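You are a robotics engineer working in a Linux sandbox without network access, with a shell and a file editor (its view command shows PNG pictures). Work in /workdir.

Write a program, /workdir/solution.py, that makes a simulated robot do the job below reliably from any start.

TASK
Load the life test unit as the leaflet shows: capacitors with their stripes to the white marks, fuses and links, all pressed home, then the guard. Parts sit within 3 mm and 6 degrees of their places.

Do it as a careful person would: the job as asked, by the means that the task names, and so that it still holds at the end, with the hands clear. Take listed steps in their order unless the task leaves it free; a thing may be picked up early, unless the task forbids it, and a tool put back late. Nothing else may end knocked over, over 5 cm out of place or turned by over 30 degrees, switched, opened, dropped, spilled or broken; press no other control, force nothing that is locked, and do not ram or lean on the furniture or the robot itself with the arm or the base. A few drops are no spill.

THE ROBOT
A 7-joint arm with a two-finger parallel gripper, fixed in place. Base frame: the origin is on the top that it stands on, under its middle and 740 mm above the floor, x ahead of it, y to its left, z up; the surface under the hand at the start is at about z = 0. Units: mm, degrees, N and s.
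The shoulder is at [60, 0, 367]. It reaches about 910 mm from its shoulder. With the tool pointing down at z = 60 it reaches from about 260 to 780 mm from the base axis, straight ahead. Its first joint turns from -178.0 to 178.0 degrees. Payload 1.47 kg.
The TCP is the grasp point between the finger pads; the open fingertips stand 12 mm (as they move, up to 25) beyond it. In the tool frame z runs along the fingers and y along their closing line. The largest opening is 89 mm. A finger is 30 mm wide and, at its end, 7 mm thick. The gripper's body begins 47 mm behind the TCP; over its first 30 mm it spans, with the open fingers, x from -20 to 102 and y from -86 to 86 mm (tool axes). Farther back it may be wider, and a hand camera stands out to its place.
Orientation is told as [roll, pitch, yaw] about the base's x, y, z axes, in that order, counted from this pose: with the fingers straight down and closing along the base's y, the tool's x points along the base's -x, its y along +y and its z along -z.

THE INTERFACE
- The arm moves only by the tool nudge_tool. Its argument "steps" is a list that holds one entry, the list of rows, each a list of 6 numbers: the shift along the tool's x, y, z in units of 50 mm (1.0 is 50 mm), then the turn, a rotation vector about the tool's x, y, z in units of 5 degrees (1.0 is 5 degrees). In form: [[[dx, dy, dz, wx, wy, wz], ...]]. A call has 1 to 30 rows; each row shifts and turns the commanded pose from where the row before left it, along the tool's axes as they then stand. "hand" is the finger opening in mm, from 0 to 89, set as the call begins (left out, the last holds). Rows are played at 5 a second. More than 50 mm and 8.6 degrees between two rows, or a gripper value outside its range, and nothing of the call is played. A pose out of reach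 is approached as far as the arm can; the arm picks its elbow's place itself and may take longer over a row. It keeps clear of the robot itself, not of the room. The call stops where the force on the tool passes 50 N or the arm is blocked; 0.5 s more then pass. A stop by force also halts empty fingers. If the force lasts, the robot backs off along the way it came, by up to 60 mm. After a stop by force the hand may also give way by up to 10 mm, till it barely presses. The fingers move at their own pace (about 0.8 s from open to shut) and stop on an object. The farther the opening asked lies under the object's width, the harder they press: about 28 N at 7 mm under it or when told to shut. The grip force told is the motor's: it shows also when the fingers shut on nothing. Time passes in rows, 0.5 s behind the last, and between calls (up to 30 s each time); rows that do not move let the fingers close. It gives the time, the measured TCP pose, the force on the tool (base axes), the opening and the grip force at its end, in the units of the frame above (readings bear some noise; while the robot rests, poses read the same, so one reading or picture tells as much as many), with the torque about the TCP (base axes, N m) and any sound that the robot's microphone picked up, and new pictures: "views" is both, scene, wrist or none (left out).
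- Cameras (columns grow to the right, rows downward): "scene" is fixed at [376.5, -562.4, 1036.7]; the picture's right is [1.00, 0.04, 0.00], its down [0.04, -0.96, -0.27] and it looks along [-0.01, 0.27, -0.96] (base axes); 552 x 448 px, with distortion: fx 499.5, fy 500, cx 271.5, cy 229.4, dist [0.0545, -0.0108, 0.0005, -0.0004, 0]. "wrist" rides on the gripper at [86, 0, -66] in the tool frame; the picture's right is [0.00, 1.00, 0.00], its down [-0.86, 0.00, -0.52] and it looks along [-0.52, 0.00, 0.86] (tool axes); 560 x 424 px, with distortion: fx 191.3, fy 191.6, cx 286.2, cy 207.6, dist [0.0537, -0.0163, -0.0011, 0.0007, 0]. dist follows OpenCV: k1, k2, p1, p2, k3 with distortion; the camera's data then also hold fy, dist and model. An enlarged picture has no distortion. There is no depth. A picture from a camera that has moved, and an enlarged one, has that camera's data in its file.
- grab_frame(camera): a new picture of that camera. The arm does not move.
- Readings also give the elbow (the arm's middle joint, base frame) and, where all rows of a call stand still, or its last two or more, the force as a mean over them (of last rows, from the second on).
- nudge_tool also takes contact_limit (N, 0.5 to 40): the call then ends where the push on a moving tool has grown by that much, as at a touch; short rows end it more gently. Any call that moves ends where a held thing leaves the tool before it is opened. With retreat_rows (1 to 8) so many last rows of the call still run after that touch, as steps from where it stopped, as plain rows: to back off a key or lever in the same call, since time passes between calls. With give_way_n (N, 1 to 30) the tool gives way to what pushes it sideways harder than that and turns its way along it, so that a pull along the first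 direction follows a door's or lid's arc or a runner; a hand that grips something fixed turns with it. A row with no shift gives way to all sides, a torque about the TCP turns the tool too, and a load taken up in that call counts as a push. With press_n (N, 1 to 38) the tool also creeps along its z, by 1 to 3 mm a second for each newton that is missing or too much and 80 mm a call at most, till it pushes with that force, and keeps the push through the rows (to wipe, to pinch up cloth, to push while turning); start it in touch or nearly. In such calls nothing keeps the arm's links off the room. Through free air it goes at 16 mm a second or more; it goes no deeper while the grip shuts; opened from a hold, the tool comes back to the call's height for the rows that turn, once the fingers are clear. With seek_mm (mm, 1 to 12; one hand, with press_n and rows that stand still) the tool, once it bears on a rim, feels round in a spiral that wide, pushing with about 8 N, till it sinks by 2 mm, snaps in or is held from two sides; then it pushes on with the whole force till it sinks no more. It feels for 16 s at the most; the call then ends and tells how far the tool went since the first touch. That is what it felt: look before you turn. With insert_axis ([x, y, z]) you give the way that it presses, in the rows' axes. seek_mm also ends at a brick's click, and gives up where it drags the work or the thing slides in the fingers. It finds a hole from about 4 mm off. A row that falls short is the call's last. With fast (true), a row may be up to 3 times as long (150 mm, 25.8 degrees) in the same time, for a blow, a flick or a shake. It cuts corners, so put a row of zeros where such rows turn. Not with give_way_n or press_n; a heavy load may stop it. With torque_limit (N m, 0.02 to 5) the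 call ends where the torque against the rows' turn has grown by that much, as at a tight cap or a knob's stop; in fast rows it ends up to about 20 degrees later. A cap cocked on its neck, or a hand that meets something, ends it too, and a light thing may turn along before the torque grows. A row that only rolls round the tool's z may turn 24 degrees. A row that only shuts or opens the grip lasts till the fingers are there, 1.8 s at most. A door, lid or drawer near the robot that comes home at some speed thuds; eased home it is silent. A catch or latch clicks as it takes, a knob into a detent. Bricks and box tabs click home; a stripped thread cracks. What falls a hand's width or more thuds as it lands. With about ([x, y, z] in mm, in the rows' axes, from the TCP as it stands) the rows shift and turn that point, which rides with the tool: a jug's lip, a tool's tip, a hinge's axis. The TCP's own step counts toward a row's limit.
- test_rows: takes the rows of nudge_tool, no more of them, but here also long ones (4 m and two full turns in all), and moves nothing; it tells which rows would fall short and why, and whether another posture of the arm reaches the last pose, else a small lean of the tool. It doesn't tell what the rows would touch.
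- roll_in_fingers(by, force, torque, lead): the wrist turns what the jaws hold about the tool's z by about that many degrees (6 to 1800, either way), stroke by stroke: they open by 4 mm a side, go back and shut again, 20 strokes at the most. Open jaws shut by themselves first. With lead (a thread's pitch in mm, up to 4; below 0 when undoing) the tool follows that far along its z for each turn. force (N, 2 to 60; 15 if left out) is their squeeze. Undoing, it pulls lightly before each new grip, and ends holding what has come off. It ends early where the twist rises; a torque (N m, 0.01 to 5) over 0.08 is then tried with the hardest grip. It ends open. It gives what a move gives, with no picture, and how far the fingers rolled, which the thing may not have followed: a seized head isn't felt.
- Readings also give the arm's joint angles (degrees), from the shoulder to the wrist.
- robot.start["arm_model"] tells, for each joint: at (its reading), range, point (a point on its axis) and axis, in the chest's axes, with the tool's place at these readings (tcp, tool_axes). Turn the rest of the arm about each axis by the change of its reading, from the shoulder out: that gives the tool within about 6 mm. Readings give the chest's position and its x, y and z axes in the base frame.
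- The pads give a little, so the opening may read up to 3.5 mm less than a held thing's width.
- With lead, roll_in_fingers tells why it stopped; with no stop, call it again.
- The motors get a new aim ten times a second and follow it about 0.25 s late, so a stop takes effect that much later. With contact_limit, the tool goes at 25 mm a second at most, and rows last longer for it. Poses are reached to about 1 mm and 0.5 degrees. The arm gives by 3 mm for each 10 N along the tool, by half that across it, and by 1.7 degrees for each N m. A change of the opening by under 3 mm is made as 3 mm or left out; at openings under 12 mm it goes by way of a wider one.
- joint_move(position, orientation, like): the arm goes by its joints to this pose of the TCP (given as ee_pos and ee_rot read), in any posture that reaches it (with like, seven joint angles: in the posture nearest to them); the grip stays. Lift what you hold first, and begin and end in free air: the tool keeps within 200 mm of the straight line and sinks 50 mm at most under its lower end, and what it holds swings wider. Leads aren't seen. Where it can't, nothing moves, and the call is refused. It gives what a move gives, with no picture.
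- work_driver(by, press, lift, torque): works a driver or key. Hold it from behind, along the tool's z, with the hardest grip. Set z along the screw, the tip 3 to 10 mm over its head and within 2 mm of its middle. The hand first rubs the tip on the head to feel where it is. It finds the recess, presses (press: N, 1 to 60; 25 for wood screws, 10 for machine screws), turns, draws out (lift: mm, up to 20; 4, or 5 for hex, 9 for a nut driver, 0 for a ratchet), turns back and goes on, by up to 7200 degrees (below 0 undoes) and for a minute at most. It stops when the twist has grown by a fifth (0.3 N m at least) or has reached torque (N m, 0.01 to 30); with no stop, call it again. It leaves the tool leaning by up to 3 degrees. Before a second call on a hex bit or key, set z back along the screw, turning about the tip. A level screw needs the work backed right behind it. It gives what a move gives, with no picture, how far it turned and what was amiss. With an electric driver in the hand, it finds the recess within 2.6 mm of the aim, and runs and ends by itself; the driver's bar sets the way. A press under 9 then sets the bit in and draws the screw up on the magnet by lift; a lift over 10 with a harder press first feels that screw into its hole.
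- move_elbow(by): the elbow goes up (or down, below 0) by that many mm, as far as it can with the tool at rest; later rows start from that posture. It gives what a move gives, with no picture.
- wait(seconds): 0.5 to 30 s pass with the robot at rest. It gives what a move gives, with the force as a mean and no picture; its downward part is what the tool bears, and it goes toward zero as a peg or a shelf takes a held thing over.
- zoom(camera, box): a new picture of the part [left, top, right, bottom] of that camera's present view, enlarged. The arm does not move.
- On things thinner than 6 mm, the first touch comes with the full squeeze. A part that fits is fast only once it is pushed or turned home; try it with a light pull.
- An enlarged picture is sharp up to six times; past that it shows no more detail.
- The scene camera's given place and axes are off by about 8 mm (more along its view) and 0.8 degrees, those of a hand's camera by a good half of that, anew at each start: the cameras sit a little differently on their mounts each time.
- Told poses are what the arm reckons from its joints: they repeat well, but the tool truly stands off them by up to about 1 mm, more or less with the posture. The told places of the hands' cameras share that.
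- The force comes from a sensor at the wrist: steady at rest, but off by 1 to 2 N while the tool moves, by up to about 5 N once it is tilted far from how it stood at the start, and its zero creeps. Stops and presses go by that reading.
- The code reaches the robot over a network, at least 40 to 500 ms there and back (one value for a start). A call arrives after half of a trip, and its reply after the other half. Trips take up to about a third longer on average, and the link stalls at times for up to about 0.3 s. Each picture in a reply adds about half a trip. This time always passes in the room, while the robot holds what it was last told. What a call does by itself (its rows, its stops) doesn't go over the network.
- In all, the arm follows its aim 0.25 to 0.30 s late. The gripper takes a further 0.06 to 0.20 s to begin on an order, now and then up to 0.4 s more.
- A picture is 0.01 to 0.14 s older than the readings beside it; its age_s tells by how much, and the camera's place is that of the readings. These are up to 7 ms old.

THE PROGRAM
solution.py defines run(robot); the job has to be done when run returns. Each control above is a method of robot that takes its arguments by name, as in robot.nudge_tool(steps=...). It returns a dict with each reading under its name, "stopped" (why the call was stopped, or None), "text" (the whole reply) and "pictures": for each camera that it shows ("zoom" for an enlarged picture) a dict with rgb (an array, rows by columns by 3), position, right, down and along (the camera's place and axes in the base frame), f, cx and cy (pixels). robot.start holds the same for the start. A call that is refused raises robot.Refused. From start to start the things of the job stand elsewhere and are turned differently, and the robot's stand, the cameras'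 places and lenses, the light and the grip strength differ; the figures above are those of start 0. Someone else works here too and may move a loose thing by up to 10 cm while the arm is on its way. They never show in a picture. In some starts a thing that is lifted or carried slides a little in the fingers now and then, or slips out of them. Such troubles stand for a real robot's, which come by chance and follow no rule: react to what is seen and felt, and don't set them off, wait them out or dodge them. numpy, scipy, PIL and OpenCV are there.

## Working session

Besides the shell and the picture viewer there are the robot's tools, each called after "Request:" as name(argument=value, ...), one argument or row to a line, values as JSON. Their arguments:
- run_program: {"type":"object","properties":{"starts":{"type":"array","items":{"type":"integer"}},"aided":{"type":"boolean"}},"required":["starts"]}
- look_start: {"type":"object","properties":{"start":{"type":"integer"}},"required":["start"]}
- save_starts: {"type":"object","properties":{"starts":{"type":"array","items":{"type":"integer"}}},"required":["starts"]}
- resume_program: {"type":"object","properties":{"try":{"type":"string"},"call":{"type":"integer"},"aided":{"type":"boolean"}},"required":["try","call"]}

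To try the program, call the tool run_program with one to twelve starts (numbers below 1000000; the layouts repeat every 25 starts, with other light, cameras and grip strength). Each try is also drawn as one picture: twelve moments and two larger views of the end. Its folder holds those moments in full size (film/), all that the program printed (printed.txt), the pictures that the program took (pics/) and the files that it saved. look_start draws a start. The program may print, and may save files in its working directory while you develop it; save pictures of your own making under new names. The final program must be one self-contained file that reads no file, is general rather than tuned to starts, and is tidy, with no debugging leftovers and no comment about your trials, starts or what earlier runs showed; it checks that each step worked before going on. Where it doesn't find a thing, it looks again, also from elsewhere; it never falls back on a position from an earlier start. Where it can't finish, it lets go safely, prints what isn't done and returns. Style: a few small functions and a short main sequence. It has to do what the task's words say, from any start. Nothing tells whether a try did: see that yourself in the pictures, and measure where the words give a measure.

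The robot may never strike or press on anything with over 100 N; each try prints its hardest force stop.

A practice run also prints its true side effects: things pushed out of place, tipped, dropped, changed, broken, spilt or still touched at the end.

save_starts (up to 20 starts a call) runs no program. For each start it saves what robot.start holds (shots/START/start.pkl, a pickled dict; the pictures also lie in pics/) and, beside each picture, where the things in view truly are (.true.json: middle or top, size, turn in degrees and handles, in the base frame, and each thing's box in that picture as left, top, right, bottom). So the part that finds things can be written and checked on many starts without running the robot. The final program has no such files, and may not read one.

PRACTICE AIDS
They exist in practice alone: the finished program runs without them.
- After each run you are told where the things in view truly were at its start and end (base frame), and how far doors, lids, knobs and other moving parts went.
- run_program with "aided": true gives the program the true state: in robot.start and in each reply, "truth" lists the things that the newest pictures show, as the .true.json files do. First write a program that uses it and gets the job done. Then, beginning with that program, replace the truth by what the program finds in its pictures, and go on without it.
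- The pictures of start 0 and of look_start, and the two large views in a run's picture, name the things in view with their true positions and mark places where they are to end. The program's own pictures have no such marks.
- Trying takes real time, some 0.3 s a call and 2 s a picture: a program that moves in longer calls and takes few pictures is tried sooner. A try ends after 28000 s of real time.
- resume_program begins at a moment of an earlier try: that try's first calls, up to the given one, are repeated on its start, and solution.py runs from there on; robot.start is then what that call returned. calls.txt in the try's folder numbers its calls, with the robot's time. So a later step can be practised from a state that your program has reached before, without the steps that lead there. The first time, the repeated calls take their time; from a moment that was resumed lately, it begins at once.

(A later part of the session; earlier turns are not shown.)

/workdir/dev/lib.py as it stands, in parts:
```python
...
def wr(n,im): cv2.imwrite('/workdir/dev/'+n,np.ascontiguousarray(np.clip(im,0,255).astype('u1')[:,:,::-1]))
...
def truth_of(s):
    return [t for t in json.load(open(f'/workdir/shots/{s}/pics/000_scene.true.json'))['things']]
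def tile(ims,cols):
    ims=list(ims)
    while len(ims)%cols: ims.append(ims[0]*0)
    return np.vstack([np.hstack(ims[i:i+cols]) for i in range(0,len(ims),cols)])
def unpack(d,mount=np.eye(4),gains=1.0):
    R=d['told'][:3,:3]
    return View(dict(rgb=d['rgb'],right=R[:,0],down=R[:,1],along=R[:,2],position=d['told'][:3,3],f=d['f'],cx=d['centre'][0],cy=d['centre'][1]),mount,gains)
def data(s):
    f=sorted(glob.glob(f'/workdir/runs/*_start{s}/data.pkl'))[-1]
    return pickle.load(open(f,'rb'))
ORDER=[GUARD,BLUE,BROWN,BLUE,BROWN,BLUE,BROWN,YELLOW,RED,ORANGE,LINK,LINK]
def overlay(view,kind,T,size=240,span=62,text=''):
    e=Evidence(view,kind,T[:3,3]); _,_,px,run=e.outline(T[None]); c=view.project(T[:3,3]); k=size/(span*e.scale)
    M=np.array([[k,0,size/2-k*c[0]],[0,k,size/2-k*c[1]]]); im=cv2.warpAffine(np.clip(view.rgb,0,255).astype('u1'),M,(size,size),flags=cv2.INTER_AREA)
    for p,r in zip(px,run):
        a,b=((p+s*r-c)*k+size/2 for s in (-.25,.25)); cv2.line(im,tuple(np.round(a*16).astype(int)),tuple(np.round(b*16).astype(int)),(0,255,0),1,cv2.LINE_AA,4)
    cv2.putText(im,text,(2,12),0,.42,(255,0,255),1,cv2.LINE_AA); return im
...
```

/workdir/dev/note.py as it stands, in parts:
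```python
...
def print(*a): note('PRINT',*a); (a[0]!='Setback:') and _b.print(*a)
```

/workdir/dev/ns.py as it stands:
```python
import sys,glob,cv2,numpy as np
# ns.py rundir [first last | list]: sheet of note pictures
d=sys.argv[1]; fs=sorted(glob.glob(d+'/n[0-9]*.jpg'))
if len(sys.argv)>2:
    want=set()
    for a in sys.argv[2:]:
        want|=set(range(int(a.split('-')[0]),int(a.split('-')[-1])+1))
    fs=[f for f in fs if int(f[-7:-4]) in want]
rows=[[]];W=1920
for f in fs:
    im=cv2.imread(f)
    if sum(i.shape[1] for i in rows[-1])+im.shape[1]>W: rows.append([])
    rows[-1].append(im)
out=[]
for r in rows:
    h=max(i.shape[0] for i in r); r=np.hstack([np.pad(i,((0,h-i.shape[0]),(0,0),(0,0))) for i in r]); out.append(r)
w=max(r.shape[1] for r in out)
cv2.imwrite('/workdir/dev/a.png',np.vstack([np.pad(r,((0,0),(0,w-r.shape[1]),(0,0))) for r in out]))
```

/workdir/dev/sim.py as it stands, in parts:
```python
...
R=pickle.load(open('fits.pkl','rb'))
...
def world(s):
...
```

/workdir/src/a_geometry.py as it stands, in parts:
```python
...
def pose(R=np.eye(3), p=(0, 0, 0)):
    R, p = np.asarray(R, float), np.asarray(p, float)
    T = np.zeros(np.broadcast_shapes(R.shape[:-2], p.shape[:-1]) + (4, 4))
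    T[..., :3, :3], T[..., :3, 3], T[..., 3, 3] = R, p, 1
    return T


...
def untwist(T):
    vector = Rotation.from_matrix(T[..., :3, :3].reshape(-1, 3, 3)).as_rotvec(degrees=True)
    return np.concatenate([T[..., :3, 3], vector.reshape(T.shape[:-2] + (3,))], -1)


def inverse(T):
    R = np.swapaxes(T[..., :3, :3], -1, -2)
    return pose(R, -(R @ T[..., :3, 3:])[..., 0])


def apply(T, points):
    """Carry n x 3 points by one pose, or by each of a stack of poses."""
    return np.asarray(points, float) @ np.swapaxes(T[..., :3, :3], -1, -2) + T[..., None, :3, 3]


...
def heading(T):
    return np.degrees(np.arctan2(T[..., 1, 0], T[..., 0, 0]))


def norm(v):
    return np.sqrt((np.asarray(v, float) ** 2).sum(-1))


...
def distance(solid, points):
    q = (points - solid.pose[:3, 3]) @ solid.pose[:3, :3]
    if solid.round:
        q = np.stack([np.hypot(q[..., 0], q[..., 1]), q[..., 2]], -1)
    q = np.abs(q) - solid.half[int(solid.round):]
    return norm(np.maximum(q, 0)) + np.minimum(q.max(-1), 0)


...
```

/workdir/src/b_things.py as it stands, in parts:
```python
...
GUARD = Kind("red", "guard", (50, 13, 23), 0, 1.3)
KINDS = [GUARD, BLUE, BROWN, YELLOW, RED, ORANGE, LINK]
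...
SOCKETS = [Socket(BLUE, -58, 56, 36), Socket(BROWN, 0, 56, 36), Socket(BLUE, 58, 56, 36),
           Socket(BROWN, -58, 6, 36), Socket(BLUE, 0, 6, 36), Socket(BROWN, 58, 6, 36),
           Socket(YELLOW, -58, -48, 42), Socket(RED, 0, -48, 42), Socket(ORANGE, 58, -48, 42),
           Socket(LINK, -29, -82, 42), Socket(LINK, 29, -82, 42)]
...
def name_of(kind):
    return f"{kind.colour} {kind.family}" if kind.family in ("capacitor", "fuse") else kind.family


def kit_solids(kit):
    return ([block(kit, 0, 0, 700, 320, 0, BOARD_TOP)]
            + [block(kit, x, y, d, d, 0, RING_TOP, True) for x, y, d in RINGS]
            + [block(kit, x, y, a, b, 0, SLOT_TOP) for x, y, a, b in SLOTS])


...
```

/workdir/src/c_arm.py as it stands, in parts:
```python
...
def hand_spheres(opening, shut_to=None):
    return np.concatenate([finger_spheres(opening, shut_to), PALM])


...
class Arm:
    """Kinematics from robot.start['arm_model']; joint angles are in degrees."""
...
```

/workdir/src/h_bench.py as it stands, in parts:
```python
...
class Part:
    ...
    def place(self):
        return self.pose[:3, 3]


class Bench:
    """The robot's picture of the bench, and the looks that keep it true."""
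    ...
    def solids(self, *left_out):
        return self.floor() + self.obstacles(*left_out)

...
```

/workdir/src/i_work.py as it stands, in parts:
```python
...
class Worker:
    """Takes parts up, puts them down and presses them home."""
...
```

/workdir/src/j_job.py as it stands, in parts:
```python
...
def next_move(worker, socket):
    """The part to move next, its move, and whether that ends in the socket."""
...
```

```bash
cd /workdir; for s in 1 3 4 23; do echo == $s; grep -E "=====|sink|touch|pressed|SOUND|home|STOPPED" runs/020_start$s/log.txt | grep -v "sink .*\] True" | cut -c1-210 | awk '{ $3=""; print }' | grep -A40 -E "===== (6|7|8|9|10) " | grep -v "=====" | head -24; done
```

```text
== 1
t2240 c1371  sink [-1.11 2.19 -2.4 ] False [0.4, 0.2, 1.6]
t3592 c2311  STOPPED nudge_tool stopped in row 4: the held thing left the tool; the commanded pose is now the measured one
t4950 c3218  STOPPED joint_move the held thing left the tool; the commanded pose is now the measured one
t5871 c3870  touch [-0.11 0.07 8.59] [0.4, -1.1, 1.3]
t5874 c3871  pressed [ 2.39 -0.33 0.39] [-10.7, -1.8, 38.5] None ap
t5878 c3875  [315] home orange fuse at [447.2 28.2 51.6] z[-0.01 -0. 1. ] sup 0.76 col 0.9 mar 0 [-0.2 -0.2 0. 0.6 0. 0.1] | err [ 0.2 0.3 -1. ] tilt 0 yaw 90/-90
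t6926 c4617  STOPPED joint_move the held thing left the tool; the commanded pose is now the measured one
== 3
t1901 c1394  STOPPED nudge_tool stopped in row 3: the held thing left the tool; the commanded pose is now the measured one
t2671 c2013  STOPPED joint_move the held thing left the tool; the commanded pose is now the measured one
t4317 c3305  touch [ 0.41 -0.32 6.43] [0.8, -0.3, -0.3]
t4320 c3306  pressed [ 0.71 0.28 -0.07] [-13.7, 0.6, 37.0] None ap
t4324 c3310  [216] home link at [460. -18.7 52.6] z[0. 0.02 1. ] sup 1.0 col 0.99 mar 0 [ 0.3 0.2 0.1 -1. -0. -0.1] | err [-0.1 0.2 -0.4] tilt 0 yaw -178/1
t4508 c3466  sink [-1.45 -0.6 -0.29] False [-0.6, 0.1, -0.1]
== 4
t3646 c2278  sink [ 1.78 -0.2 -1.03] False [0.4, -1.8, 1.0]
t8859 c5768  touch [ 0.57 -0.13 8.34] [0.1, -3.6, -0.5]
t8862 c5769  pressed [ 2.47 -0.03 -0.16] [-16.2, -1.3, 39.3] None ap
t8867 c5773  [366] home link at [520.5 -16.7 52.3] z[ 0. -0. 1.] sup 1.0 col 0.99 mar 0 [ 0.3 -0.3 0. 0. 0. -0.1] | err [-0.5 0.3 -0.7] tilt 0 yaw -180/0
== 23
t3278 c2359  STOPPED nudge_tool stopped in row 4: the held thing left the tool; the commanded pose is now the measured one
t5437 c4002  sink [-0.72 2.56 -0.95] False [0.3, 1.0, 3.1]
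t6033 c4458  touch [0.2 0.02 6.92] [0.0, 1.2, 0.7]
t6036 c4459  pressed [ 1.4 0.12 -0.18] [-7.9, 15.1, 39.8] None ard: snap
t6039 c4463  [289] home link at [ 314.3 -339.1 53. ] z[0.01 0.01 1. ] sup 1.0 col 1.0 mar 0 [ 1. -0.4 0.1 -0.5 -0. -0.2] | err [ 0.3 -1.1 -0. ] tilt 0 yaw 135/-45
t6102 c4509  touch [-0.32 -0.51 8.43] [-0.3, 1.8, 0.1]
t6105 c4510  pressed [ 1.88 -0.51 -0.17] [-9.1, 15.2, 39.6] None ard: snap
t6109 c4514  [295] home link at [ 355.4 -380.2 53. ] z[0. 0. 1.] sup 1.0 col 0.99 mar 0 [ 1.1 -0.1 0. -0.3 -0. -0. ] | err [-0.6 -1.2 -0. ] tilt 0 yaw 135/-45
```

```bash
cd /workdir/dev; export OMP_NUM_THREADS=1 OPENBLAS_NUM_THREADS=1; cat > none1.py <<'EOF'
from sim import *
d=data(1); print(d.keys()); 
print([ (k,type(v), len(v) if hasattr(v,'__len__') else '') for k,v in d.items()])
print(R[0].keys())
for s in range(25):
    b,w=world(s)
    o=[]
    for p in b.parts:
        l=(inverse(b.kit)@p.pose)[:3,3]
        off=distance(kit_solids(b.kit)[0],p.place*[1,1,0]+[0,0,5])
        r=np.hypot(*p.place[:2])
        if off>-0.1 and p.kind is not GUARD or r<260 or r>740: o.append(f"{p.kind.colour[:3]}{p.kind.family[0]}({p.place[0]:.0f},{p.place[1]:.0f},{p.place[2]:.0f}) k({l[0]:.0f},{l[1]:.0f})")
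    print(s,f'kit({b.kit[0,3]:.0f},{b.kit[1,3]:.0f},{heading(b.kit):.0f})',' '.join(o))
EOF
python none1.py
```

```text
dict_keys(['start', 'close', 'cal', 'survey', 'unit', 'kit', 'leaf', 'mount', 'gains', 'end'])
[('start', <class 'dict'>, 16), ('close', <class 'list'>, 12), ('cal', <class 'list'>, 5), ('survey', <class 'list'>, 6), ('unit', <class 'numpy.ndarray'>, 4), ('kit', <class 'numpy.ndarray'>, 4), ('leaf', <class 'numpy.ndarray'>, 4), ('mount', <class 'numpy.ndarray'>, 4), ('gains', <class 'numpy.ndarray'>, 3), ('end', <class 'list'>, 15)]
dict_keys(['s', 'i', 'T', 'sup', 'cover', 'e', 'dt', 'time', 't'])
0 kit(414,-279,-45) redg(646,-390,72) k(243,85) bluc(425,-32,25) k(-166,182) bluc(199,-62,27) k(-305,2) redf(333,-441,8) k(57,-172) oraf(511,-566,17) k(272,-135) whil(539,-593,18) k(310,-134)
1 kit(491,97,0) redg(733,180,72) k(243,83) bluc(247,-22,26) k(-244,-119) broc(177,119,24) k(-314,23) redf(806,26,16) k(315,-71) whil(779,-80,11) k(288,-178)
2 kit(413,-279,-45) redg(646,-391,72) k(243,86) bluc(126,-172,27) k(-279,-127) yelf(265,-375,10) k(-37,-172) oraf(331,-445,10) k(59,-175)
3 kit(489,96,0) redg(732,180,72) k(243,84) broc(392,296,12) k(-97,199) broc(174,5,24) k(-315,-91) broc(175,111,24) k(-314,15) yelf(681,271,5) k(191,174) oraf(480,-77,8) k(-10,-173) whil(660,-76,11) k(170,-172)
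4 kit(490,96,0) redg(732,181,72) k(243,85) broc(309,275,13) k(-180,180) broc(181,-4,24) k(-309,-99) yelf(768,46,16) k(278,-50) redf(725,271,11) k(236,175) oraf(775,-56,16) k(285,-153) whil(537,-78,11) k(47,-174) whil(719,-77,11) k(228,-174)
5 kit(490,95,-0) redg(733,180,72) k(242,85) broc(252,18,25) k(-239,-77) broc(196,35,25) k(-294,-60) redf(606,270,11) k(115,175) oraf(789,-82,5) k(298,-177) whil(751,270,9) k(261,175) whil(790,27,18) k(300,-68)
6 kit(491,97,0) redg(733,180,72) k(242,83) bluc(212,-2,27) k(-279,-99) bluc(225,69,26) k(-266,-27) yelf(674,269,6) k(184,172) redf(770,-22,16) k(278,-119) whil(796,31,16) k(305,-66) whil(759,52,16) k(267,-45)
7 kit(455,-258,90) bluc(512,-595,26) k(-337,-56) bluc(358,-625,19) k(-367,98) bluc(588,-510,27) k(-252,-132)
8 kit(491,95,-0) yelf(744,41,16) k(253,-55) redf(550,-74,12) k(59,-170) whil(787,-33,18) k(296,-128) whil(739,-32,18) k(248,-128)
9 kit(414,-280,-45) redg(645,-390,72) k(242,86) bluc(254,35,27) k(-335,110) bluc(228,-94,27) k(-263,1) yelf(512,-557,17) k(266,-126) oraf(647,-261,8) k(152,178) whil(394,-504,12) k(145,-173)
10 kit(489,95,-0) redg(733,179,72) k(244,84) bluc(196,6,27) k(-294,-89) broc(184,68,36) k(-306,-27) yelf(767,-57,17) k(278,-152) redf(747,96,17) k(258,0) whil(749,271,9) k(260,175)
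11 kit(414,-279,-45) redg(646,-392,72) k(243,84) broc(155,-165,24) k(-264,-102) bluc(219,-22,26) k(-320,44) yelf(579,-478,26) k(257,-24) oraf(495,-560,16) k(255,-141) whil(346,-469,11) k(86,-182)
12 kit(414,-279,-45) redg(645,-390,72) k(243,84) broc(134,-177,25) k(-271,-125) bluc(193,-63,27) k(-309,-3) whil(676,-292,8) k(195,176)
13 kit(415,-278,-45) redg(646,-390,72) k(243,84) bluc(191,-55,28) k(-316,1) broc(167,-0,13) k(-371,23) bluc(140,-198,27) k(-251,-137) yelf(318,-432,8) k(40,-177) redf(541,-578,17) k(301,-124)
14 kit(489,95,-0) redg(733,180,72) k(243,85) bluc(186,119,28) k(-304,24) broc(233,-1,24) k(-256,-96) yelf(794,96,16) k(304,1) oraf(542,-79,10) k(52,-174) whil(583,266,13) k(94,171)
15 kit(490,95,-0) redg(733,180,72) k(243,86) bluc(156,-5,27) k(-334,-100) bluc(216,114,27) k(-274,19) yelf(798,38,17) k(307,-56) whil(740,-78,12) k(250,-172)
16 kit(510,-94,180) bluc(767,-198,26) k(-257,103) broc(857,-182,24) k(-347,87) broc(827,10,24) k(-317,-105) bluc(834,-119,26) k(-324,24) yelf(222,-51,17) k(288,-43) whil(332,85,5) k(178,-179)
17 kit(490,96,-0) redg(733,180,72) k(243,84) broc(286,309,12) k(-204,212) broc(239,-38,24) k(-251,-135) yelf(782,97,16) k(292,1) redf(798,18,16) k(308,-78) whil(757,-61,17) k(267,-157)
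18 kit(489,96,-0) redg(733,179,72) k(243,83) broc(184,13,25) k(-305,-83) redf(796,31,17) k(306,-64) oraf(463,266,11) k(-26,171) whil(755,95,18) k(266,-0)
19 kit(456,-259,90) bluc(537,-521,25) k(-263,-80) broc(603,-491,24) k(-233,-146) redf(276,-9,3) k(251,179)
20 kit(414,-278,-45) redg(645,-391,72) k(244,84) bluc(194,-54,27) k(-314,3) redf(632,-491,16) k(305,3) oraf(568,-518,16) k(279,-61) whil(375,-488,9) k(121,-176)
21 kit(490,97,0) redg(733,181,72) k(243,83) bluc(231,-16,27) k(-260,-113) redf(526,-79,8) k(36,-176) whil(766,-59,17) k(276,-157)
22 kit(414,-280,-45) redg(646,-392,72) k(243,84) bluc(241,81,15) k(-377,132) bluc(134,-189,26) k(-262,-134) yelf(291,-402,11) k(-1,-174) redf(361,-471,8) k(98,-173) oraf(546,-592,17) k(313,-128) whil(577,-524,18) k(288,-58)
23 kit(414,-279,-45) redg(646,-391,72) k(243,85) bluc(174,-49,28) k(-332,-6)
24 kit(413,-281,-45) redg(645,-391,72) k(243,86) broc(174,26,15) k(-386,49) bluc(162,-48,26) k(-342,-12) broc(176,-128,24) k(-275,-59) broc(114,-175,24) k(-286,-136) yelf(516,-591,17) k(293,-147)
```

```bash
cd /workdir/dev; export OMP_NUM_THREADS=1 OPENBLAS_NUM_THREADS=1; cat > none2.py <<'EOF'
from sim import *
cases=[(1,'bro',(177,119)),(2,'red',None),(2,'ora',None),(3,'bro',(175,111)),(3,'bro',(174,5)),(4,'bro',(181,-4)),(5,'red',None),(6,'whi',(796,31)),(8,'yel',None),(10,'ora',None),(12,'ora',None),(16,'bro',(857,-182)),(20,'bro',None),(20,'red',None)]
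ims=[]
for s,c,xy in cases:
    d=data(s)
    for r in R:
        k=ORDER[r['i']]
        if r['s']==s and r['i'] and k.colour.startswith(c) and (xy is None or norm(r['T'][:2,3]-xy)<10):
            cl=d['close'][r['i']]
            vs=[unpack(v,d['mount'],d['gains']) for v in (cl['views'] if isinstance(cl,dict) else cl[1] if isinstance(cl,tuple) else cl)]
            T=r['T']; print(s,name_of(k),T[:3,3].round(0),'z',T[:3,2].round(2),'x',T[:3,0].round(2))
            ims.append(overlay(vs[0],k,T,300,120,f"{s} {name_of(k)} {T[:3,3].round(0)}"))
wr('a.png',tile(ims,6))
EOF
python -c "
from lib import *
d=data(1); c=d['close'][1]; print(type(c), c.keys() if isinstance(c,dict) else [type(x) for x in c])"; python none2.py
```

```text
<class 'tuple'> [<class 'dict'>, <class 'list'>]
1 brown capacitor [177. 119.  23.] z [-0.17 -0.99  0.01] x [-0.5   0.09  0.86]
2 red fuse [ 532. -481.   15.] z [-0.99 -0.13 -0.01] x [ 0.13 -0.99 -0.01]
2 orange fuse [ 331. -445.    9.] z [-0.01 -0.01 -1.  ] x [-0.78  0.63  0.  ]
3 brown capacitor [175. 111.  23.] z [ 1.   -0.04 -0.  ] x [0.02 0.42 0.91]
3 brown capacitor [174.   5.  23.] z [-0.15 -0.99 -0.02] x [ 0.4  -0.08  0.91]
4 brown capacitor [181.  -4.  23.] z [ 0.71  0.7  -0.01] x [-0.02  0.03  1.  ]
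5 red fuse [606. 270.  10.] z [ 0.01 -0.   -1.  ] x [-0.95  0.32 -0.01]
6 link [796.  31.  15.] z [ 1.   -0.    0.01] x [-0.   -1.    0.01]
8 yellow fuse [744.  41.  15.] z [ 0.84 -0.54 -0.01] x [0.54 0.84 0.  ]
10 orange fuse [702.  93.  16.] z [ 0.74  0.67 -0.  ] x [-0.67  0.74 -0.02]
12 orange fuse [ 529. -189.    4.] z [0.21 0.14 0.97] x [-0.38  0.92 -0.05]
16 brown capacitor [ 857. -182.   23.] z [0.27 0.96 0.02] x [ 0.19 -0.07  0.98]
20 brown capacitor [ 357. -148.   23.] z [-0.91 -0.41  0.02] x [ 0.38 -0.81  0.45]
20 brown capacitor [373. -72.  24.] z [ 0.27  0.96 -0.01] x [ 0.36 -0.1   0.93]
20 brown capacitor [282.  23.  24.] z [-0.99 -0.16 -0.02] x [-0.03  0.02  1.  ]
20 red fuse [ 632. -491.   15.] z [-0.4  -0.92 -0.01] x [ 0.92 -0.4  -0.01]
```

View /workdir/dev/a.png

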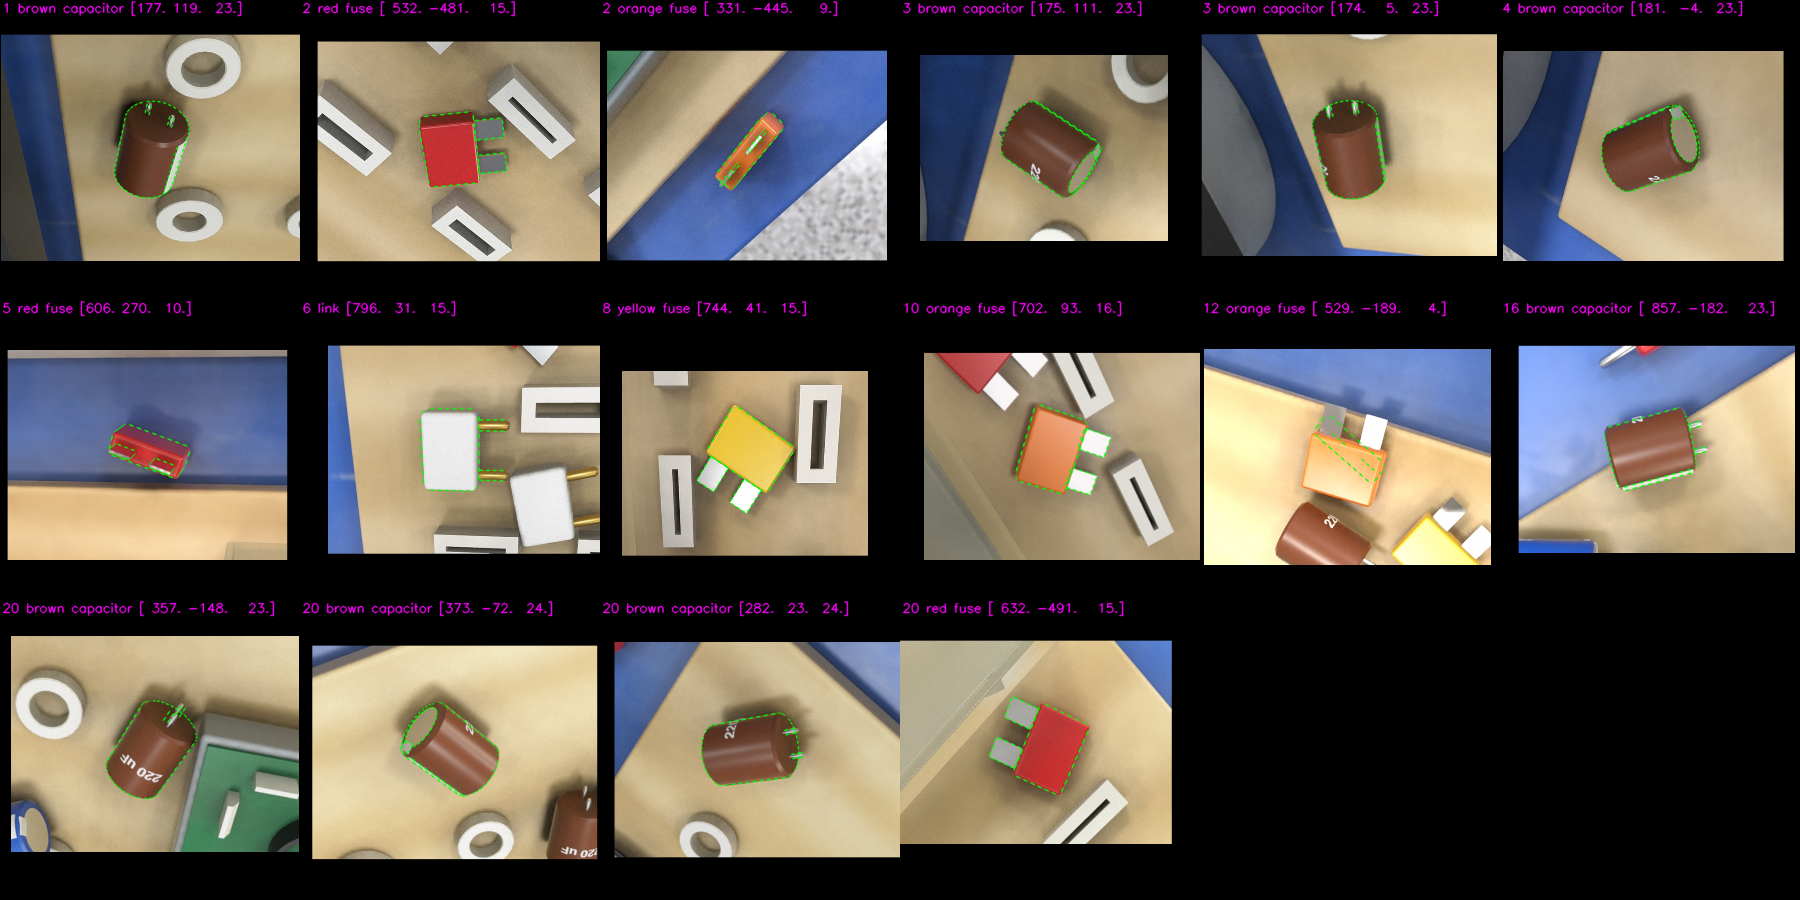

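```bash
cd /workdir; for s in 1 23; do grep -B4 "SETBACK the fingers landed" runs/020_start$s/log.txt | grep -v PRINT | cut -c1-220 | head -30; done; echo; grep -B6 "SETBACK the brown capacitor does not go" runs/020_start23/log.txt | cut -c1-200; echo;  grep -B3 "can't be made out" runs/020_start*/log.txt | grep -v PRINT| cut -c1-220
```

```text
t173 c118 cpu42  MOVE socket0 blue capacitor [290.31 123.53  25.82] False 4.16 60.10 30.00 [315.7 156.1  39.3   0.    0.   60. ] 30 40
t184 c123 cpu42 [015] hover blue capacitor at [290.3 123.8  25.7] z[ 0.94 -0.34 -0.01] sup 0.99 col 0.77 mar 0 0.31 0.80 | err [ 0.4 -0.2 -1.3] tilt 90 yaw -110/-109
t189 c125 cpu42  down stopped in row 5: the force on the tool changed by as much as was asked; the commanded pose now lies on the row's line, as far along as the tool got [0.31 0.16 3.19] [-0.3, 0.2, 0.4]
t189 c125 cpu42  SETBACK the fingers landed on something
t570 c427 cpu93  MOVE socket1 brown capacitor [ 474.66 -138.37   23.99] False 3.17 45.69 45.00 [ 332.9 -112.8   35.9    0.     0.   -45.1] 25 35
t580 c433 cpu93 [040] hover brown capacitor at [ 474.8 -138.6   24. ] z[-0.76 -0.65 -0.01] sup 0.97 col 0.89 mar 0 0.29 0.43 | err [ 0.1 -0.7 -1. ] tilt 90 yaw -50/-52
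t583 c434 cpu93  down stopped in row 2: the force on the tool changed by as much as was asked; the commanded pose now lies on the row's line, as far along as the tool got [ 0.3  -0.12 15.14] [-0.4, 1.0, 0.2]
t583 c434 cpu93  SETBACK the fingers landed on something
--
t884 c637 cpu135  MOVE socket3 brown capacitor [ 474.81 -138.61   23.99] False 5.22 45.69 45.00 [ 332.6 -112.7   35.9    0.     0.    44.9] 25 35
t894 c643 cpu135 [067] hover brown capacitor at [ 474.9 -138.7   24. ] z[-0.76 -0.65 -0.01] sup 0.97 col 0.89 mar 0 0.09 0.47 | err [ 0.1 -0.7 -1. ] tilt 90 yaw -50/-52
t896 c644 cpu136  down stopped in row 2: the force on the tool changed by as much as was asked; the commanded pose now lies on the row's line, as far along as the tool got [ 0.46 -0.34 14.34] [-0.1, 0.9, -0.1]
t896 c644 cpu136  SETBACK the fingers landed on something
--
t1252 c877 cpu191  MOVE socket5 brown capacitor [ 474.86 -138.68   23.99] False 7.22 45.69 45.00 [ 332.8 -112.8   35.9    0.     0.   -15.1] 25 35
t1260 c883 cpu192 [098] hover brown capacitor at [ 475.  -138.8   24. ] z[-0.76 -0.65 -0.01] sup 0.99 col 0.88 mar 0 0.19 0.46 | err [ 0.2 -0.9 -0.9] tilt 90 yaw -50/-52
t1263 c884 cpu192  down stopped in row 2: the force on the tool changed by as much as was asked; the commanded pose now lies on the row's line, as far along as the tool got [ 0.67 -0.79 15.  ] [-0.6, 1.4, -0.1]
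t1263 c884 cpu192  SETBACK the fingers landed on something
--
t1308 c915 cpu208  MOVE socket5 brown capacitor [ 474.95 -138.84   23.99] False 8.00 47.59 45.00 [ 332.8 -112.9   35.9    0.     0.    74.9] 25 35
t1318 c920 cpu209 [100] hover brown capacitor at [ 474.7 -138.6   23.9] z[-0.77 -0.63 -0.01] sup 0.89 col 0.93 mar 0 0.37 0.62 | err [ 0.  -0.7 -1. ] tilt 90 yaw -50/-52
t1321 c921 cpu209  down stopped in row 2: the force on the tool changed by as much as was asked; the commanded pose now lies on the row's line, as far along as the tool got [ 2.68 -3.39 14.36] [-0.5, 0.9, 0.9]
t1321 c921 cpu209  SETBACK the fingers landed on something
--
t1364 c950 cpu225  MOVE socket5 brown capacitor [ 474.7  -138.59   23.99] False 7.97 47.59 45.00 [ 332.5 -113.1   35.9    0.     0.    44.9] 25 35
t1375 c956 cpu225 [102] hover brown capacitor at [ 474.4 -138.6   23.9] z[-0.77 -0.63 -0.01] sup 0.96 col 0.83 mar 0 0.32 0.65 | err [-0.3 -0.7 -1. ] tilt 90 yaw -50/-53
t1378 c957 cpu225  down stopped in row 2: the force on the tool changed by as much as was asked; the commanded pose now lies on the row's line, as far along as the tool got [-1.92  1.94 10.16] [-0.6, 1.3, 0.4]
t1378 c957 cpu225  SETBACK the fingers landed on something
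--
t1426 c988 cpu242  MOVE socket5 brown capacitor [ 474.38 -138.6    23.99] False 10.56 47.59 45.00 [ 332.6 -113.    35.9    0.     0.    44.9] 25 35
t1438 c994 cpu243 [104] hover brown capacitor at [ 474.4 -138.5   24. ] z[-0.77 -0.63 -0.01] sup 0.97 col 0.84 mar 0 0.09 0.65 | err [-0.3 -0.6 -1. ] tilt 90 yaw -50/-53
t1441 c996 cpu243  down stopped in row 3: the force on the tool changed by as much as was asked; the commanded pose now lies on the row's line, as far along as the tool got [-1.02  1.61  7.62] [0.1, 2.0, 1.1]
t1441 c996 cpu243  SETBACK the fingers landed on something
--

t405 c315 cpu54  peck [-2.69  4.14  5.9 ] True [-0.2, 0.2, -0.2]
t408 c318 cpu54  peck [-3.83 -3.58  6.74] True [-0.1, 0.2, 0.2]
t411 c321 cpu54  peck [ 0.87 -0.46  6.51] True [-0.7, 0.2, -0.2]
t414 c324 cpu54  peck [3.47 3.46 5.9 ] True [-0.6, 0.8, 0.0]
t417 c327 cpu54  peck [ 1.36 -4.24  6.64] True [0.1, 0.3, -0.4]
t417 c327 cpu54  PRINT Setback: the brown capacitor does not go in
t417 c327 cpu54  SETBACK the brown capacitor does not go in

runs/020_start1/log.txt-t3761 c2417 cpu605  peck [-0.68  0.    4.89] True [-0.1, -0.8, 1.4]
runs/020_start1/log.txt-t3764 c2420 cpu605  peck [1.64 1.18 5.05] True [0.2, -0.5, 1.6]
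runs/020_start1/log.txt-t3766 c2423 cpu605 [216] held red fuse at [450.5  87.1  63.1] z[-0.   -0.01  1.  ] sup 0.39 col 0.38 mar 0 [ 0.8  1.1 -0.   0.1 -0.2 -0. ] | err [ 0.5  0.1 -1.5] tilt 0 yaw -90/-90
runs/020_start1/log.txt:t3766 c2423 cpu605  SETBACK the part in the fingers can't be made out
--
runs/020_start1/log.txt-t3922 c2518 cpu623  peck [-0.27 -1.78  5.17] True [0.4, -1.0, 1.9]
runs/020_start1/log.txt-t3926 c2521 cpu623  peck [-1.89  0.89  5.12] True [0.2, -1.1, 1.6]
runs/020_start1/log.txt-t3928 c2524 cpu623 [223] held red fuse at [444.6  86.2  70.7] z[ 0.03 -0.    1.  ] sup 0.41 col 0.0 mar 0 [ 0.5 -0.9  6.1 -1.9 -0.2 -0. ] | err [-12.5  -0.8  14.1] tilt 62 yaw -90/-90
runs/020_start1/log.txt:t3928 c2524 cpu623  SETBACK the part in the fingers can't be made out
--
runs/020_start4/log.txt-t4165 c2612 cpu391  peck [-1.19  0.    4.33] True [-0.8, -2.2, 0.3]
runs/020_start4/log.txt-t4169 c2615 cpu391  peck [ 1.08 -1.19  3.38] True [-1.0, -3.1, 0.6]
runs/020_start4/log.txt-t4172 c2618 cpu392 [223] held red fuse at [491.8  16.   69.9] z[0.   0.05 1.  ] sup 0.38 col 0.16 mar 0 [-0.9 -0.6  5.1 -2.5  0.1  0.2] | err [-0.2 -2.3  5.3] tilt 1 yaw 0/0
runs/020_start4/log.txt:t4172 c2618 cpu392  SETBACK the part in the fingers can't be made out
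```

```bash
cd /workdir; cat > dev/t.py <<'EOF'
from lib import *
S=pickle.load(open('/workdir/runs/020_start23/state5.pkl','rb'))
print('leaf',untwist(S['leaf']), 'kit',untwist(S['kit']),'unit',untwist(S['unit']))
for t in truth_of(23):
    if 'leaflet' in t['name'] or 'guard' in t['name'] or 'unit' in t['name']: print(t)
for k,T in S['parts']:
    print(k[:2],T[:3,3],(inverse(S['leaf'])@T)[:3,3],(inverse(S['unit'])@T)[:3,3])
print(pickle.load(open('kits.pkl','rb'))[23][1].round(1))
EOF
cd dev; python t.py; cd ..; python dev/ns.py runs/020_start23 40 67 98 100; ls runs/020_start23/pics | head -5; ls runs/020_start23/pics | wc -l;  grep -n "" runs/020_start23/calls.txt | sed -n '432,438p' | cut -c1-200
```

```text
leaf [ 652.94 -176.55   -0.12    0.      0.    -29.38] kit [ 413.71 -279.16   -0.12    0.      0.    -45.12] unit [ 392.23 -300.97   -0.12   -0.02    0.02  -45.06]
{'name': 'life test unit', 'centre': [393.0, -300.0, 30.0], 'size': [230.0, 200.0, 35.0], 'yaw': -45.0, 'tilt': 0, 'foot_top_z': [12.0, 47.0], 'box': [232, 182, 332, 271]}
{'name': 'clear guard', 'centre': [646.0, -391.0, 48.0], 'size': [190.0, 108.0, 72.0], 'yaw': -45.0, 'tilt': 0, 'foot_top_z': [12.0, 84.0], 'box': [344, 161, 428, 216]}
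{'name': 'leaflet', 'centre': [700.0, -91.0, 133.0], 'size': [420.0, 193.0, 265.0], 'yaw': -30.0, 'tilt': 0, 'foot_top_z': [0.0, 265.0], 'box': [241, -2, 428, 143]}
('red', 'guard') [ 645.57 -391.31   72.07] [  98.93 -190.76   72.19] [242.89 115.49  72.27]
('brown', 'capacitor') [ 474.86 -138.68   23.99] [-173.75  -54.37   24.11] [-56.51 173.12  24.18]
('orange', 'fuse') [ 555.23 -284.54   16.06] [ -32.17 -142.04   16.17] [103.51 126.98  16.24]
('white', 'link') [ 435.63 -489.97   17.52] [ -35.61 -379.72   17.63] [ 164.44 -102.78   17.61]
('white', 'link') [ 356.17 -447.05   17.42] [-125.91 -381.31   17.54] [  77.93 -128.72   17.49]
('red', 'fuse') [ 448.95 -521.73   16.42] [  -8.42 -400.86   16.54] [ 196.33 -115.79   16.52]
('yellow', 'fuse') [ 562.35 -463.83   34.54] [  61.99 -294.79   34.66] [235.45   5.36  34.69]
[[   0.9    0.5    0.   651.1]
 [  -0.5    0.9    0.  -175.6]
 [   0.     0.     1.     0. ]
 [   0.     0.     0.     1. ]]
000_scene.json
000_scene.png
000_wrist.json
000_wrist.png
002_scene.json
1232
432:432 586.3 s nudge_tool
433:433 587.7 s joint_move
434:434 589.7 s joint_move
435:435 591.6 s joint_move
436:436 592.7 s wait
437:437 592.8 s zoom
438:438 595.1 s joint_move
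```

```bash
cd /workdir; ls runs/020_start23/pics | grep -E "^(43[0-9]|42[0-9])"; cat > dev/t.py <<'EOF'
from lib import *
S=pickle.load(open('/workdir/runs/020_start23/state5.pkl','rb'))
st=pickle.load(open('/workdir/runs/020_start23/start.pkl','rb'))
h=type('H',(),{})(); h.arm=Arm(st); h.joints=np.array([0,0,0,80,0,80,0.]); b=Bench(h,None); b.kit,b.leaflet,b.unit=S['kit'],S['leaf'],S['unit']
b.parts=[Part([k for k in KINDS if k[:2]==t[:2]][0],T) for t,T in S['parts']]; b.filled=[SOCKETS[i] for i in S['filled']]
w=Worker(b); part,m,last=next_move(w,SOCKETS[5])
T=part.pose@m.grip; print(T.round(2),m.way_in)
for far in (0,5,10,15,25,45):
    P=pose(p=m.way_in*far)@T; sp=hand_spheres(35)
    C=apply(P,sp[:,:3])
    print(far,[(i,round(float((distance(s,C)-sp[:,3]).min()),1),sp[(distance(s,C)-sp[:,3]).argmin()].round()) for i,s in enumerate(b.solids(part)) if (distance(s,C)-sp[:,3]).min()<12])
print([ (i,s.pose[:3,3].round(),s.half) for i,s in enumerate(b.solids(part)) if norm(s.pose[:3,3]-part.place)<130])
EOF
cd dev; python t.py
```

```text
4214_zoom.json
4214_zoom.png
422_zoom.json
422_zoom.png
4246_zoom.json
4246_zoom.png
425_zoom.json
425_zoom.png
428_zoom.json
428_zoom.png
4291_zoom.json
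4291_zoom.png
4294_zoom.json
4294_zoom.png
4297_zoom.json
4297_zoom.png
4300_zoom.json
4300_zoom.png
4303_zoom.json
4303_zoom.png
4306_zoom.json
4306_zoom.png
4309_zoom.json
4309_zoom.png
4312_zoom.json
4312_zoom.png
4315_zoom.json
4315_zoom.png
4318_zoom.json
4318_zoom.png
431_zoom.json
431_zoom.png
4322_zoom.json
4322_zoom.png
4329_zoom.json
4329_zoom.png
4333_zoom.json
4333_zoom.png
4334_zoom.json
4334_zoom.png
434_zoom.json
434_zoom.png
4369_zoom.json
4369_zoom.png
438_zoom.json
438_zoom.png
[[   0.54    0.64    0.55  463.64]
 [   0.45   -0.77    0.46 -148.06]
 [   0.72   -0.     -0.7    43.86]
 [   0.      0.      0.      1.  ]] [ 0. -0.  1.]
0 [(1, 3.7, array([-14.,  23.,  24.,   2.])), (33, 10.7, array([-16.,   0., -78.,  13.]))]
5 [(1, 8.7, array([-14.,  23.,  24.,   2.]))]
10 []
15 []
25 []
45 []
[(14, array([ 391., -220.,   23.]), array([19. , 19. , 23.5])), (27, array([ 395., -180.,   23.]), array([ 8.5,  3. , 23.5])), (28, array([ 373., -181.,   23.]), array([ 3. ,  8.5, 23.5])), (33, array([ 391., -220.,   56.]), array([15., 15., 20.]))]
```

View /workdir/dev/a.png

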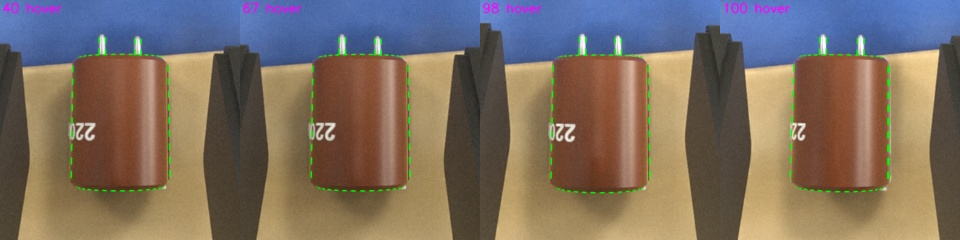

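```bash
cd /workdir; sed -n '/===== 0 call/,/===== 5 call/p' runs/020_start3/log.txt | grep -E "=====|MOVE|peck|sink|touch|pressed|home|sight|find_unit|measure" | cut -c1-200 | awk '{ $3=""; print }' | head -90
```

```text
t137 c107  ===== 0 call 107
t137 c107  MOVE socket0 blue capacitor [370.13 198.99 25.9 ] False 3.04 30.15 60.00 [314.3 156.3 39.6 0. 0. -60. ] 30 40
t172 c128  peck [-0.22 0.11 1.03] False [-0.9, 0.3, -0.1]
t174 c129  sink [-0.43 -0.07 -0.74] True [-1.1, 0.5, 0.5]
t177 c131  MOVE socket0 blue capacitor [313.9 156.22 38.86] True 1.21 0.16 0.17 [431.7 120.9 55.8 0.1 0.1 -0. ] 30 40
t187 c136  find_unit 0.78 0.26 0.00
t204 c151  [019] sight socket0 2 [0.58 0.16] 0.89
t213 c155  peck [ 0.53 -0.09 6.61] True [0.4, 0.0, 0.0]
t216 c156  sink [0.63 0.41 4.61] True [0.5, -0.2, 1.3]
t227 c163  touch [-0.1 0.15 5.59] [0.2, 0.3, 0.7]
t230 c164  pressed [3.4 0.25 0.09] [-10.3, -5.4, 39.7] None ard: snap
t234 c168  [021] home blue capacitor at [431.3 120.8 55.8] z[-0.01 -0.01 1. ] sup 0.85 col 0.78 mar 0 [-0.2 0.1 -0. 0.6 -0.8 -0.4] | err [-0.6 -0.1 -0.2] tilt 1 yaw 0/-0
t234 c168  ===== 1 call 168
t234 c168  MOVE socket1 brown capacitor [174.65 111.17 23.29] False 3.89 46.01 45.00 [314.3 156.3 35.6 0. 0. 90. ] 25 35
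t266 c191  peck [ 0.26 -0.08 1.27] False [0.2, 0.0, -0.8]
t267 c192  sink [0.64 0.14 0.33] True [0.0, 0.1, -0.1]
t270 c194  MOVE socket1 brown capacitor [314.97 156.43 35.94] True 1.30 0.07 0.17 [489.5 120.8 51.7 0.1 0.1 0. ] 25 35
t276 c197  find_unit 0.67 1.02 0.00
t294 c213  [028] sight socket1 2 [-0.03 0.15] 0.89
t302 c217  peck [-0.17 0.26 7.57] True [0.2, 0.2, -0.2]
t305 c218  sink [1.51 0.15 4.97] True [1.9, -0.3, 0.1]
t316 c225  touch [0.75 0.19 5.43] [-0.2, 0.1, 0.7]
t318 c226  STOPPED nudge_tool stopped in row 5: the force on the tool passed its limit at 58 N (the readings are from after the stop); the commanded pose is now the measured one
t318 c226  pressed [0.75 0.69 0.53] [-0.3, 0.0, 1.3] stopped in row 5: the force on the tool passed its limit at 58 N (the readings are from after the stop); the commanded pose is now the measur
stopped in  5: the force on the tool passed its limit at 58 N (the readings are from after the stop); the commanded pose is now the measured one
t321 c230  [030] home brown capacitor at [490.3 121.5 51.8] z[0.02 0. 1. ] sup 0.84 col 0.78 mar 0 [ 0.8 0.6 0.1 -0.4 1.2 -0.7] | err [ 0.3 0.5 -0.2] tilt 1 yaw 0/-1
t327 c236  [031] measure brown capacitor at [490.6 121.5 52.1] z[ 0.01 -0.01 1. ] sup [0.82 0.84] col [0.76 0.54] mar 654 | err [0.6 0.5 0.1] tilt 1 yaw 0/0
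t327 c236  MOVE socket1 brown capacitor [490.65 121.48 52.07] True 1.03 0.64 0.17 [489.6 120.9 51.7 0.1 0.1 0. ] 25 35
t335 c239  find_unit 0.69 0.17 0.00
t351 c254  [035] sight socket1 1 [-2.2 0.23] 0.89
t359 c258  peck [ 0.28 -0.11 7.42] True [0.1, 0.1, 0.4]
t362 c259  sink [0.38 0.29 4.72] True [-0.1, 0.0, 0.7]
t373 c266  touch [ 0.5 -0.11 4.73] [-0.1, -0.1, 0.7]
t374 c267  STOPPED nudge_tool stopped in row 5: the force on the tool passed its limit at 50 N (the readings are from after the stop); the commanded pose is now the measured one
t374 c267  pressed [2. 0.49 0.33] [0.0, -0.3, 1.5] stopped in row 5: the force on the tool passed its limit at 50 N (the readings are from after the stop); the commanded pose is now the measur
stopped in  5: the force on the tool passed its limit at 50 N (the readings are from after the stop); the commanded pose is now the measured one
t377 c271  [037] home brown capacitor at [488.3 121.2 51.7] z[ 0.01 -0. 1. ] sup 0.79 col 0.78 mar 0 [-1.6 0.6 0. 0. 0.2 -1. ] | err [ 0.3 0.2 -0.3] tilt 1 yaw 1/-1
t384 c277  [038] measure brown capacitor at [488.3 120.6 52.4] z[0.02 0.02 1. ] sup [0.9 0.83] col [0.76 0.53] mar 708 | err [ 0.2 -0.4 0.4] tilt 1 yaw 1/0
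t384 c277  MOVE socket1 brown capacitor [488.31 120.62 52.36] True 1.08 1.80 0.17 [489.9 120.6 51.7 0.1 0.1 0. ] 25 35
t393 c280  find_unit 0.69 1.13 0.00
t408 c295  [042] sight socket1 2 [-1.79 -0.06] 0.90
t418 c300  peck [ 0.29 -0.07 6.49] True [0.2, 0.3, 0.4]
t420 c301  sink [0.72 0.1 4.19] True [0.4, 0.1, 0.5]
t431 c308  touch [ 0.86 -0.09 4.32] [-0.2, 0.1, 0.7]
t434 c309  pressed [ 2.16 0.01 -0.08] [-13.0, -4.7, 38.1] None ard: snap
t437 c313  [044] home brown capacitor at [485.8 120.7 51.7] z[-0. 0. 1.] sup 0.83 col 0.52 mar 0 [-2. 0.2 0. -0.3 -0.2 0.9] | err [-0.2 0.7 -0.3] tilt 0 yaw 1/1
t437 c313  ===== 2 call 313
t437 c313  MOVE socket2 blue capacitor [289.19 2.27 26.03] False 3.73 45.04 45.00 [ 314.3 156.3 39.6 -0. -0. -120. ] 30 40
t468 c335  peck [0.25 0.1 1.61] False [0.4, 0.2, -0.4]
t469 c336  sink [0.25 0.2 0.31] True [0.6, 0.1, 0.3]
t473 c338  MOVE socket2 blue capacitor [314.58 156.49 39.92] True 1.01 0.20 0.17 [545.8 121. 55.6 0.1 0.1 0.6] 30 40
t480 c341  find_unit 0.60 0.64 0.00
t503 c357  [051] sight socket2 2 [-0.67 -0.18] 0.89
t511 c361  peck [0.16 0.38 6.52] False [0.2, 0.1, -0.2]
t513 c362  sink [0.56 0.68 5.82] True [0.0, -0.1, 0.8]
t524 c369  touch [0.84 0.39 6.05] [-0.1, -0.1, 0.3]
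t527 c370  pressed [19.14 0.69 2.15] [8.1, -2.3, 37.1] None ops so far: 2, the hardest at 58 N
t530 c374  [053] home blue capacitor at [543.8 121.1 55.6] z[ 0.01 -0.01 1. ] sup 0.31 col 0.66 mar 0 [ 0.1 -0.3 0. 0.2 0.3 4. ] | err [-4.2 -0.9 -4.4] tilt 62 yaw 76/5
t530 c374  ===== 3 call 374
t530 c374  MOVE socket3 brown capacitor [392.21 295.44 11.17] False 7.34 32.49 60.00 [314.3 156.3 35.6 0. 0. 30. ] 25 35
t569 c399  peck [ 0.26 -0.56 0.88] False [-1.0, 0.4, 0.3]
t571 c400  sink [ 0.11 -0.36 0.38] True [-1.1, 0.5, 0.8]
t574 c402  MOVE socket3 brown capacitor [314.44 155.93 35.98] True 1.53 0.11 0.17 [428.8 69.1 51.8 0.1 0.1 1.1] 25 35
t584 c407  find_unit 0.68 0.82 0.00
t603 c423  [060] sight socket3 2 [ 0.06 -0.12] 0.89
t611 c428  peck [0.2 0.81 7.78] True [-0.2, 0.1, 0.0]
t614 c429  sink [0.77 0.94 5.28] True [0.7, 0.6, 0.6]
t625 c436  touch [-0.01 -0.74 5.39] [0.0, 0.1, 0.6]
t626 c437  STOPPED nudge_tool stopped in row 5: the force on the tool passed its limit at 73 N (the readings are from after the stop); the commanded pose is now the measured one
t626 c437  pressed [ 1.89 -0.94 0.89] [-0.8, 0.4, 1.5] stopped in row 5: the force on the tool passed its limit at 73 N (the readings are from after the stop); the commanded pose is now the mea
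stopped in  5: the force on the tool passed its limit at 73 N (the readings are from after the stop); the commanded pose is now the measured one
t630 c441  [062] home brown capacitor at [429.5 68.9 51.8] z[ 0.02 -0. 1. ] sup 0.86 col 0.64 mar 0 [ 1.2 -0.2 0. 0.2 1.2 -0.3] | err [ 0.4 -0.1 -0.2] tilt 2 yaw 1/1
t636 c447  [063] measure brown capacitor at [429.1 69.1 52. ] z[ 0.04 -0.02 1. ] sup [0.93 0.81] col [0.76 0.66] mar 851 | err [-0.1 0.1 -0. ] tilt 2 yaw 1/0
t636 c447  MOVE socket3 brown capacitor [429.05 69.09 51.98] True 1.37 2.36 0.17 [428.3 69. 51.8 0.1 0.1 1.2] 25 35
t644 c450  find_unit 0.64 0.41 0.00
t659 c465  [067] sight socket3 2 [-0.48 -1.43] 0.90
t667 c469  peck [-0.28 0.07 7.66] True [-0.1, 0.2, -0.2]
t670 c470  sink [-0.28 -0.23 5.16] True [-0.3, 0.2, 0.9]
t680 c477  touch [ 0.51 -0.03 5.49] [0.3, -0.3, 0.5]
t683 c478  pressed [ 1.91 0.47 -0.01] [-11.4, -1.1, 37.4] None ard: snap
t686 c482  [069] home brown capacitor at [427.7 67.7 51.7] z[-0.01 -0.01 1. ] sup 0.85 col 0.65 mar 0 [-0.8 -1.3 -0. 0.4 -0.6 -0.2] | err [-0.3 -0.2 -0.3] tilt 1 yaw 2/1
t686 c482  ===== 4 call 482
t686 c482  MOVE socket4 blue capacitor [219.59 173.34 25.79] False 3.96 29.69 60.00 [314.3 156.3 39.6 0. 0. -60. ] 30 40
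t719 c504  peck [0.29 0.22 1.57] True [-1.0, 0.4, 1.1]
t720 c505  sink [0.3 0.2 1.53] True [-1.1, 0.3, 0.2]
t723 c507  MOVE socket4 blue capacitor [314.63 156.49 41.14] True 1.23 0.03 0.17 [486.5 70.1 55.6 0.1 0.1 1.1] 30 40
t733 c512  find_unit 0.73 0.93 0.00
t753 c528  [076] sight socket4 2 [0.09 0.12] 0.89
t761 c532  peck [-0.44 -0.13 7.19] True [-0.3, -0.4, 0.3]
t764 c533  sink [-0.59 -0.17 5.4 ] True [-0.2, 0.1, 0.6]
```

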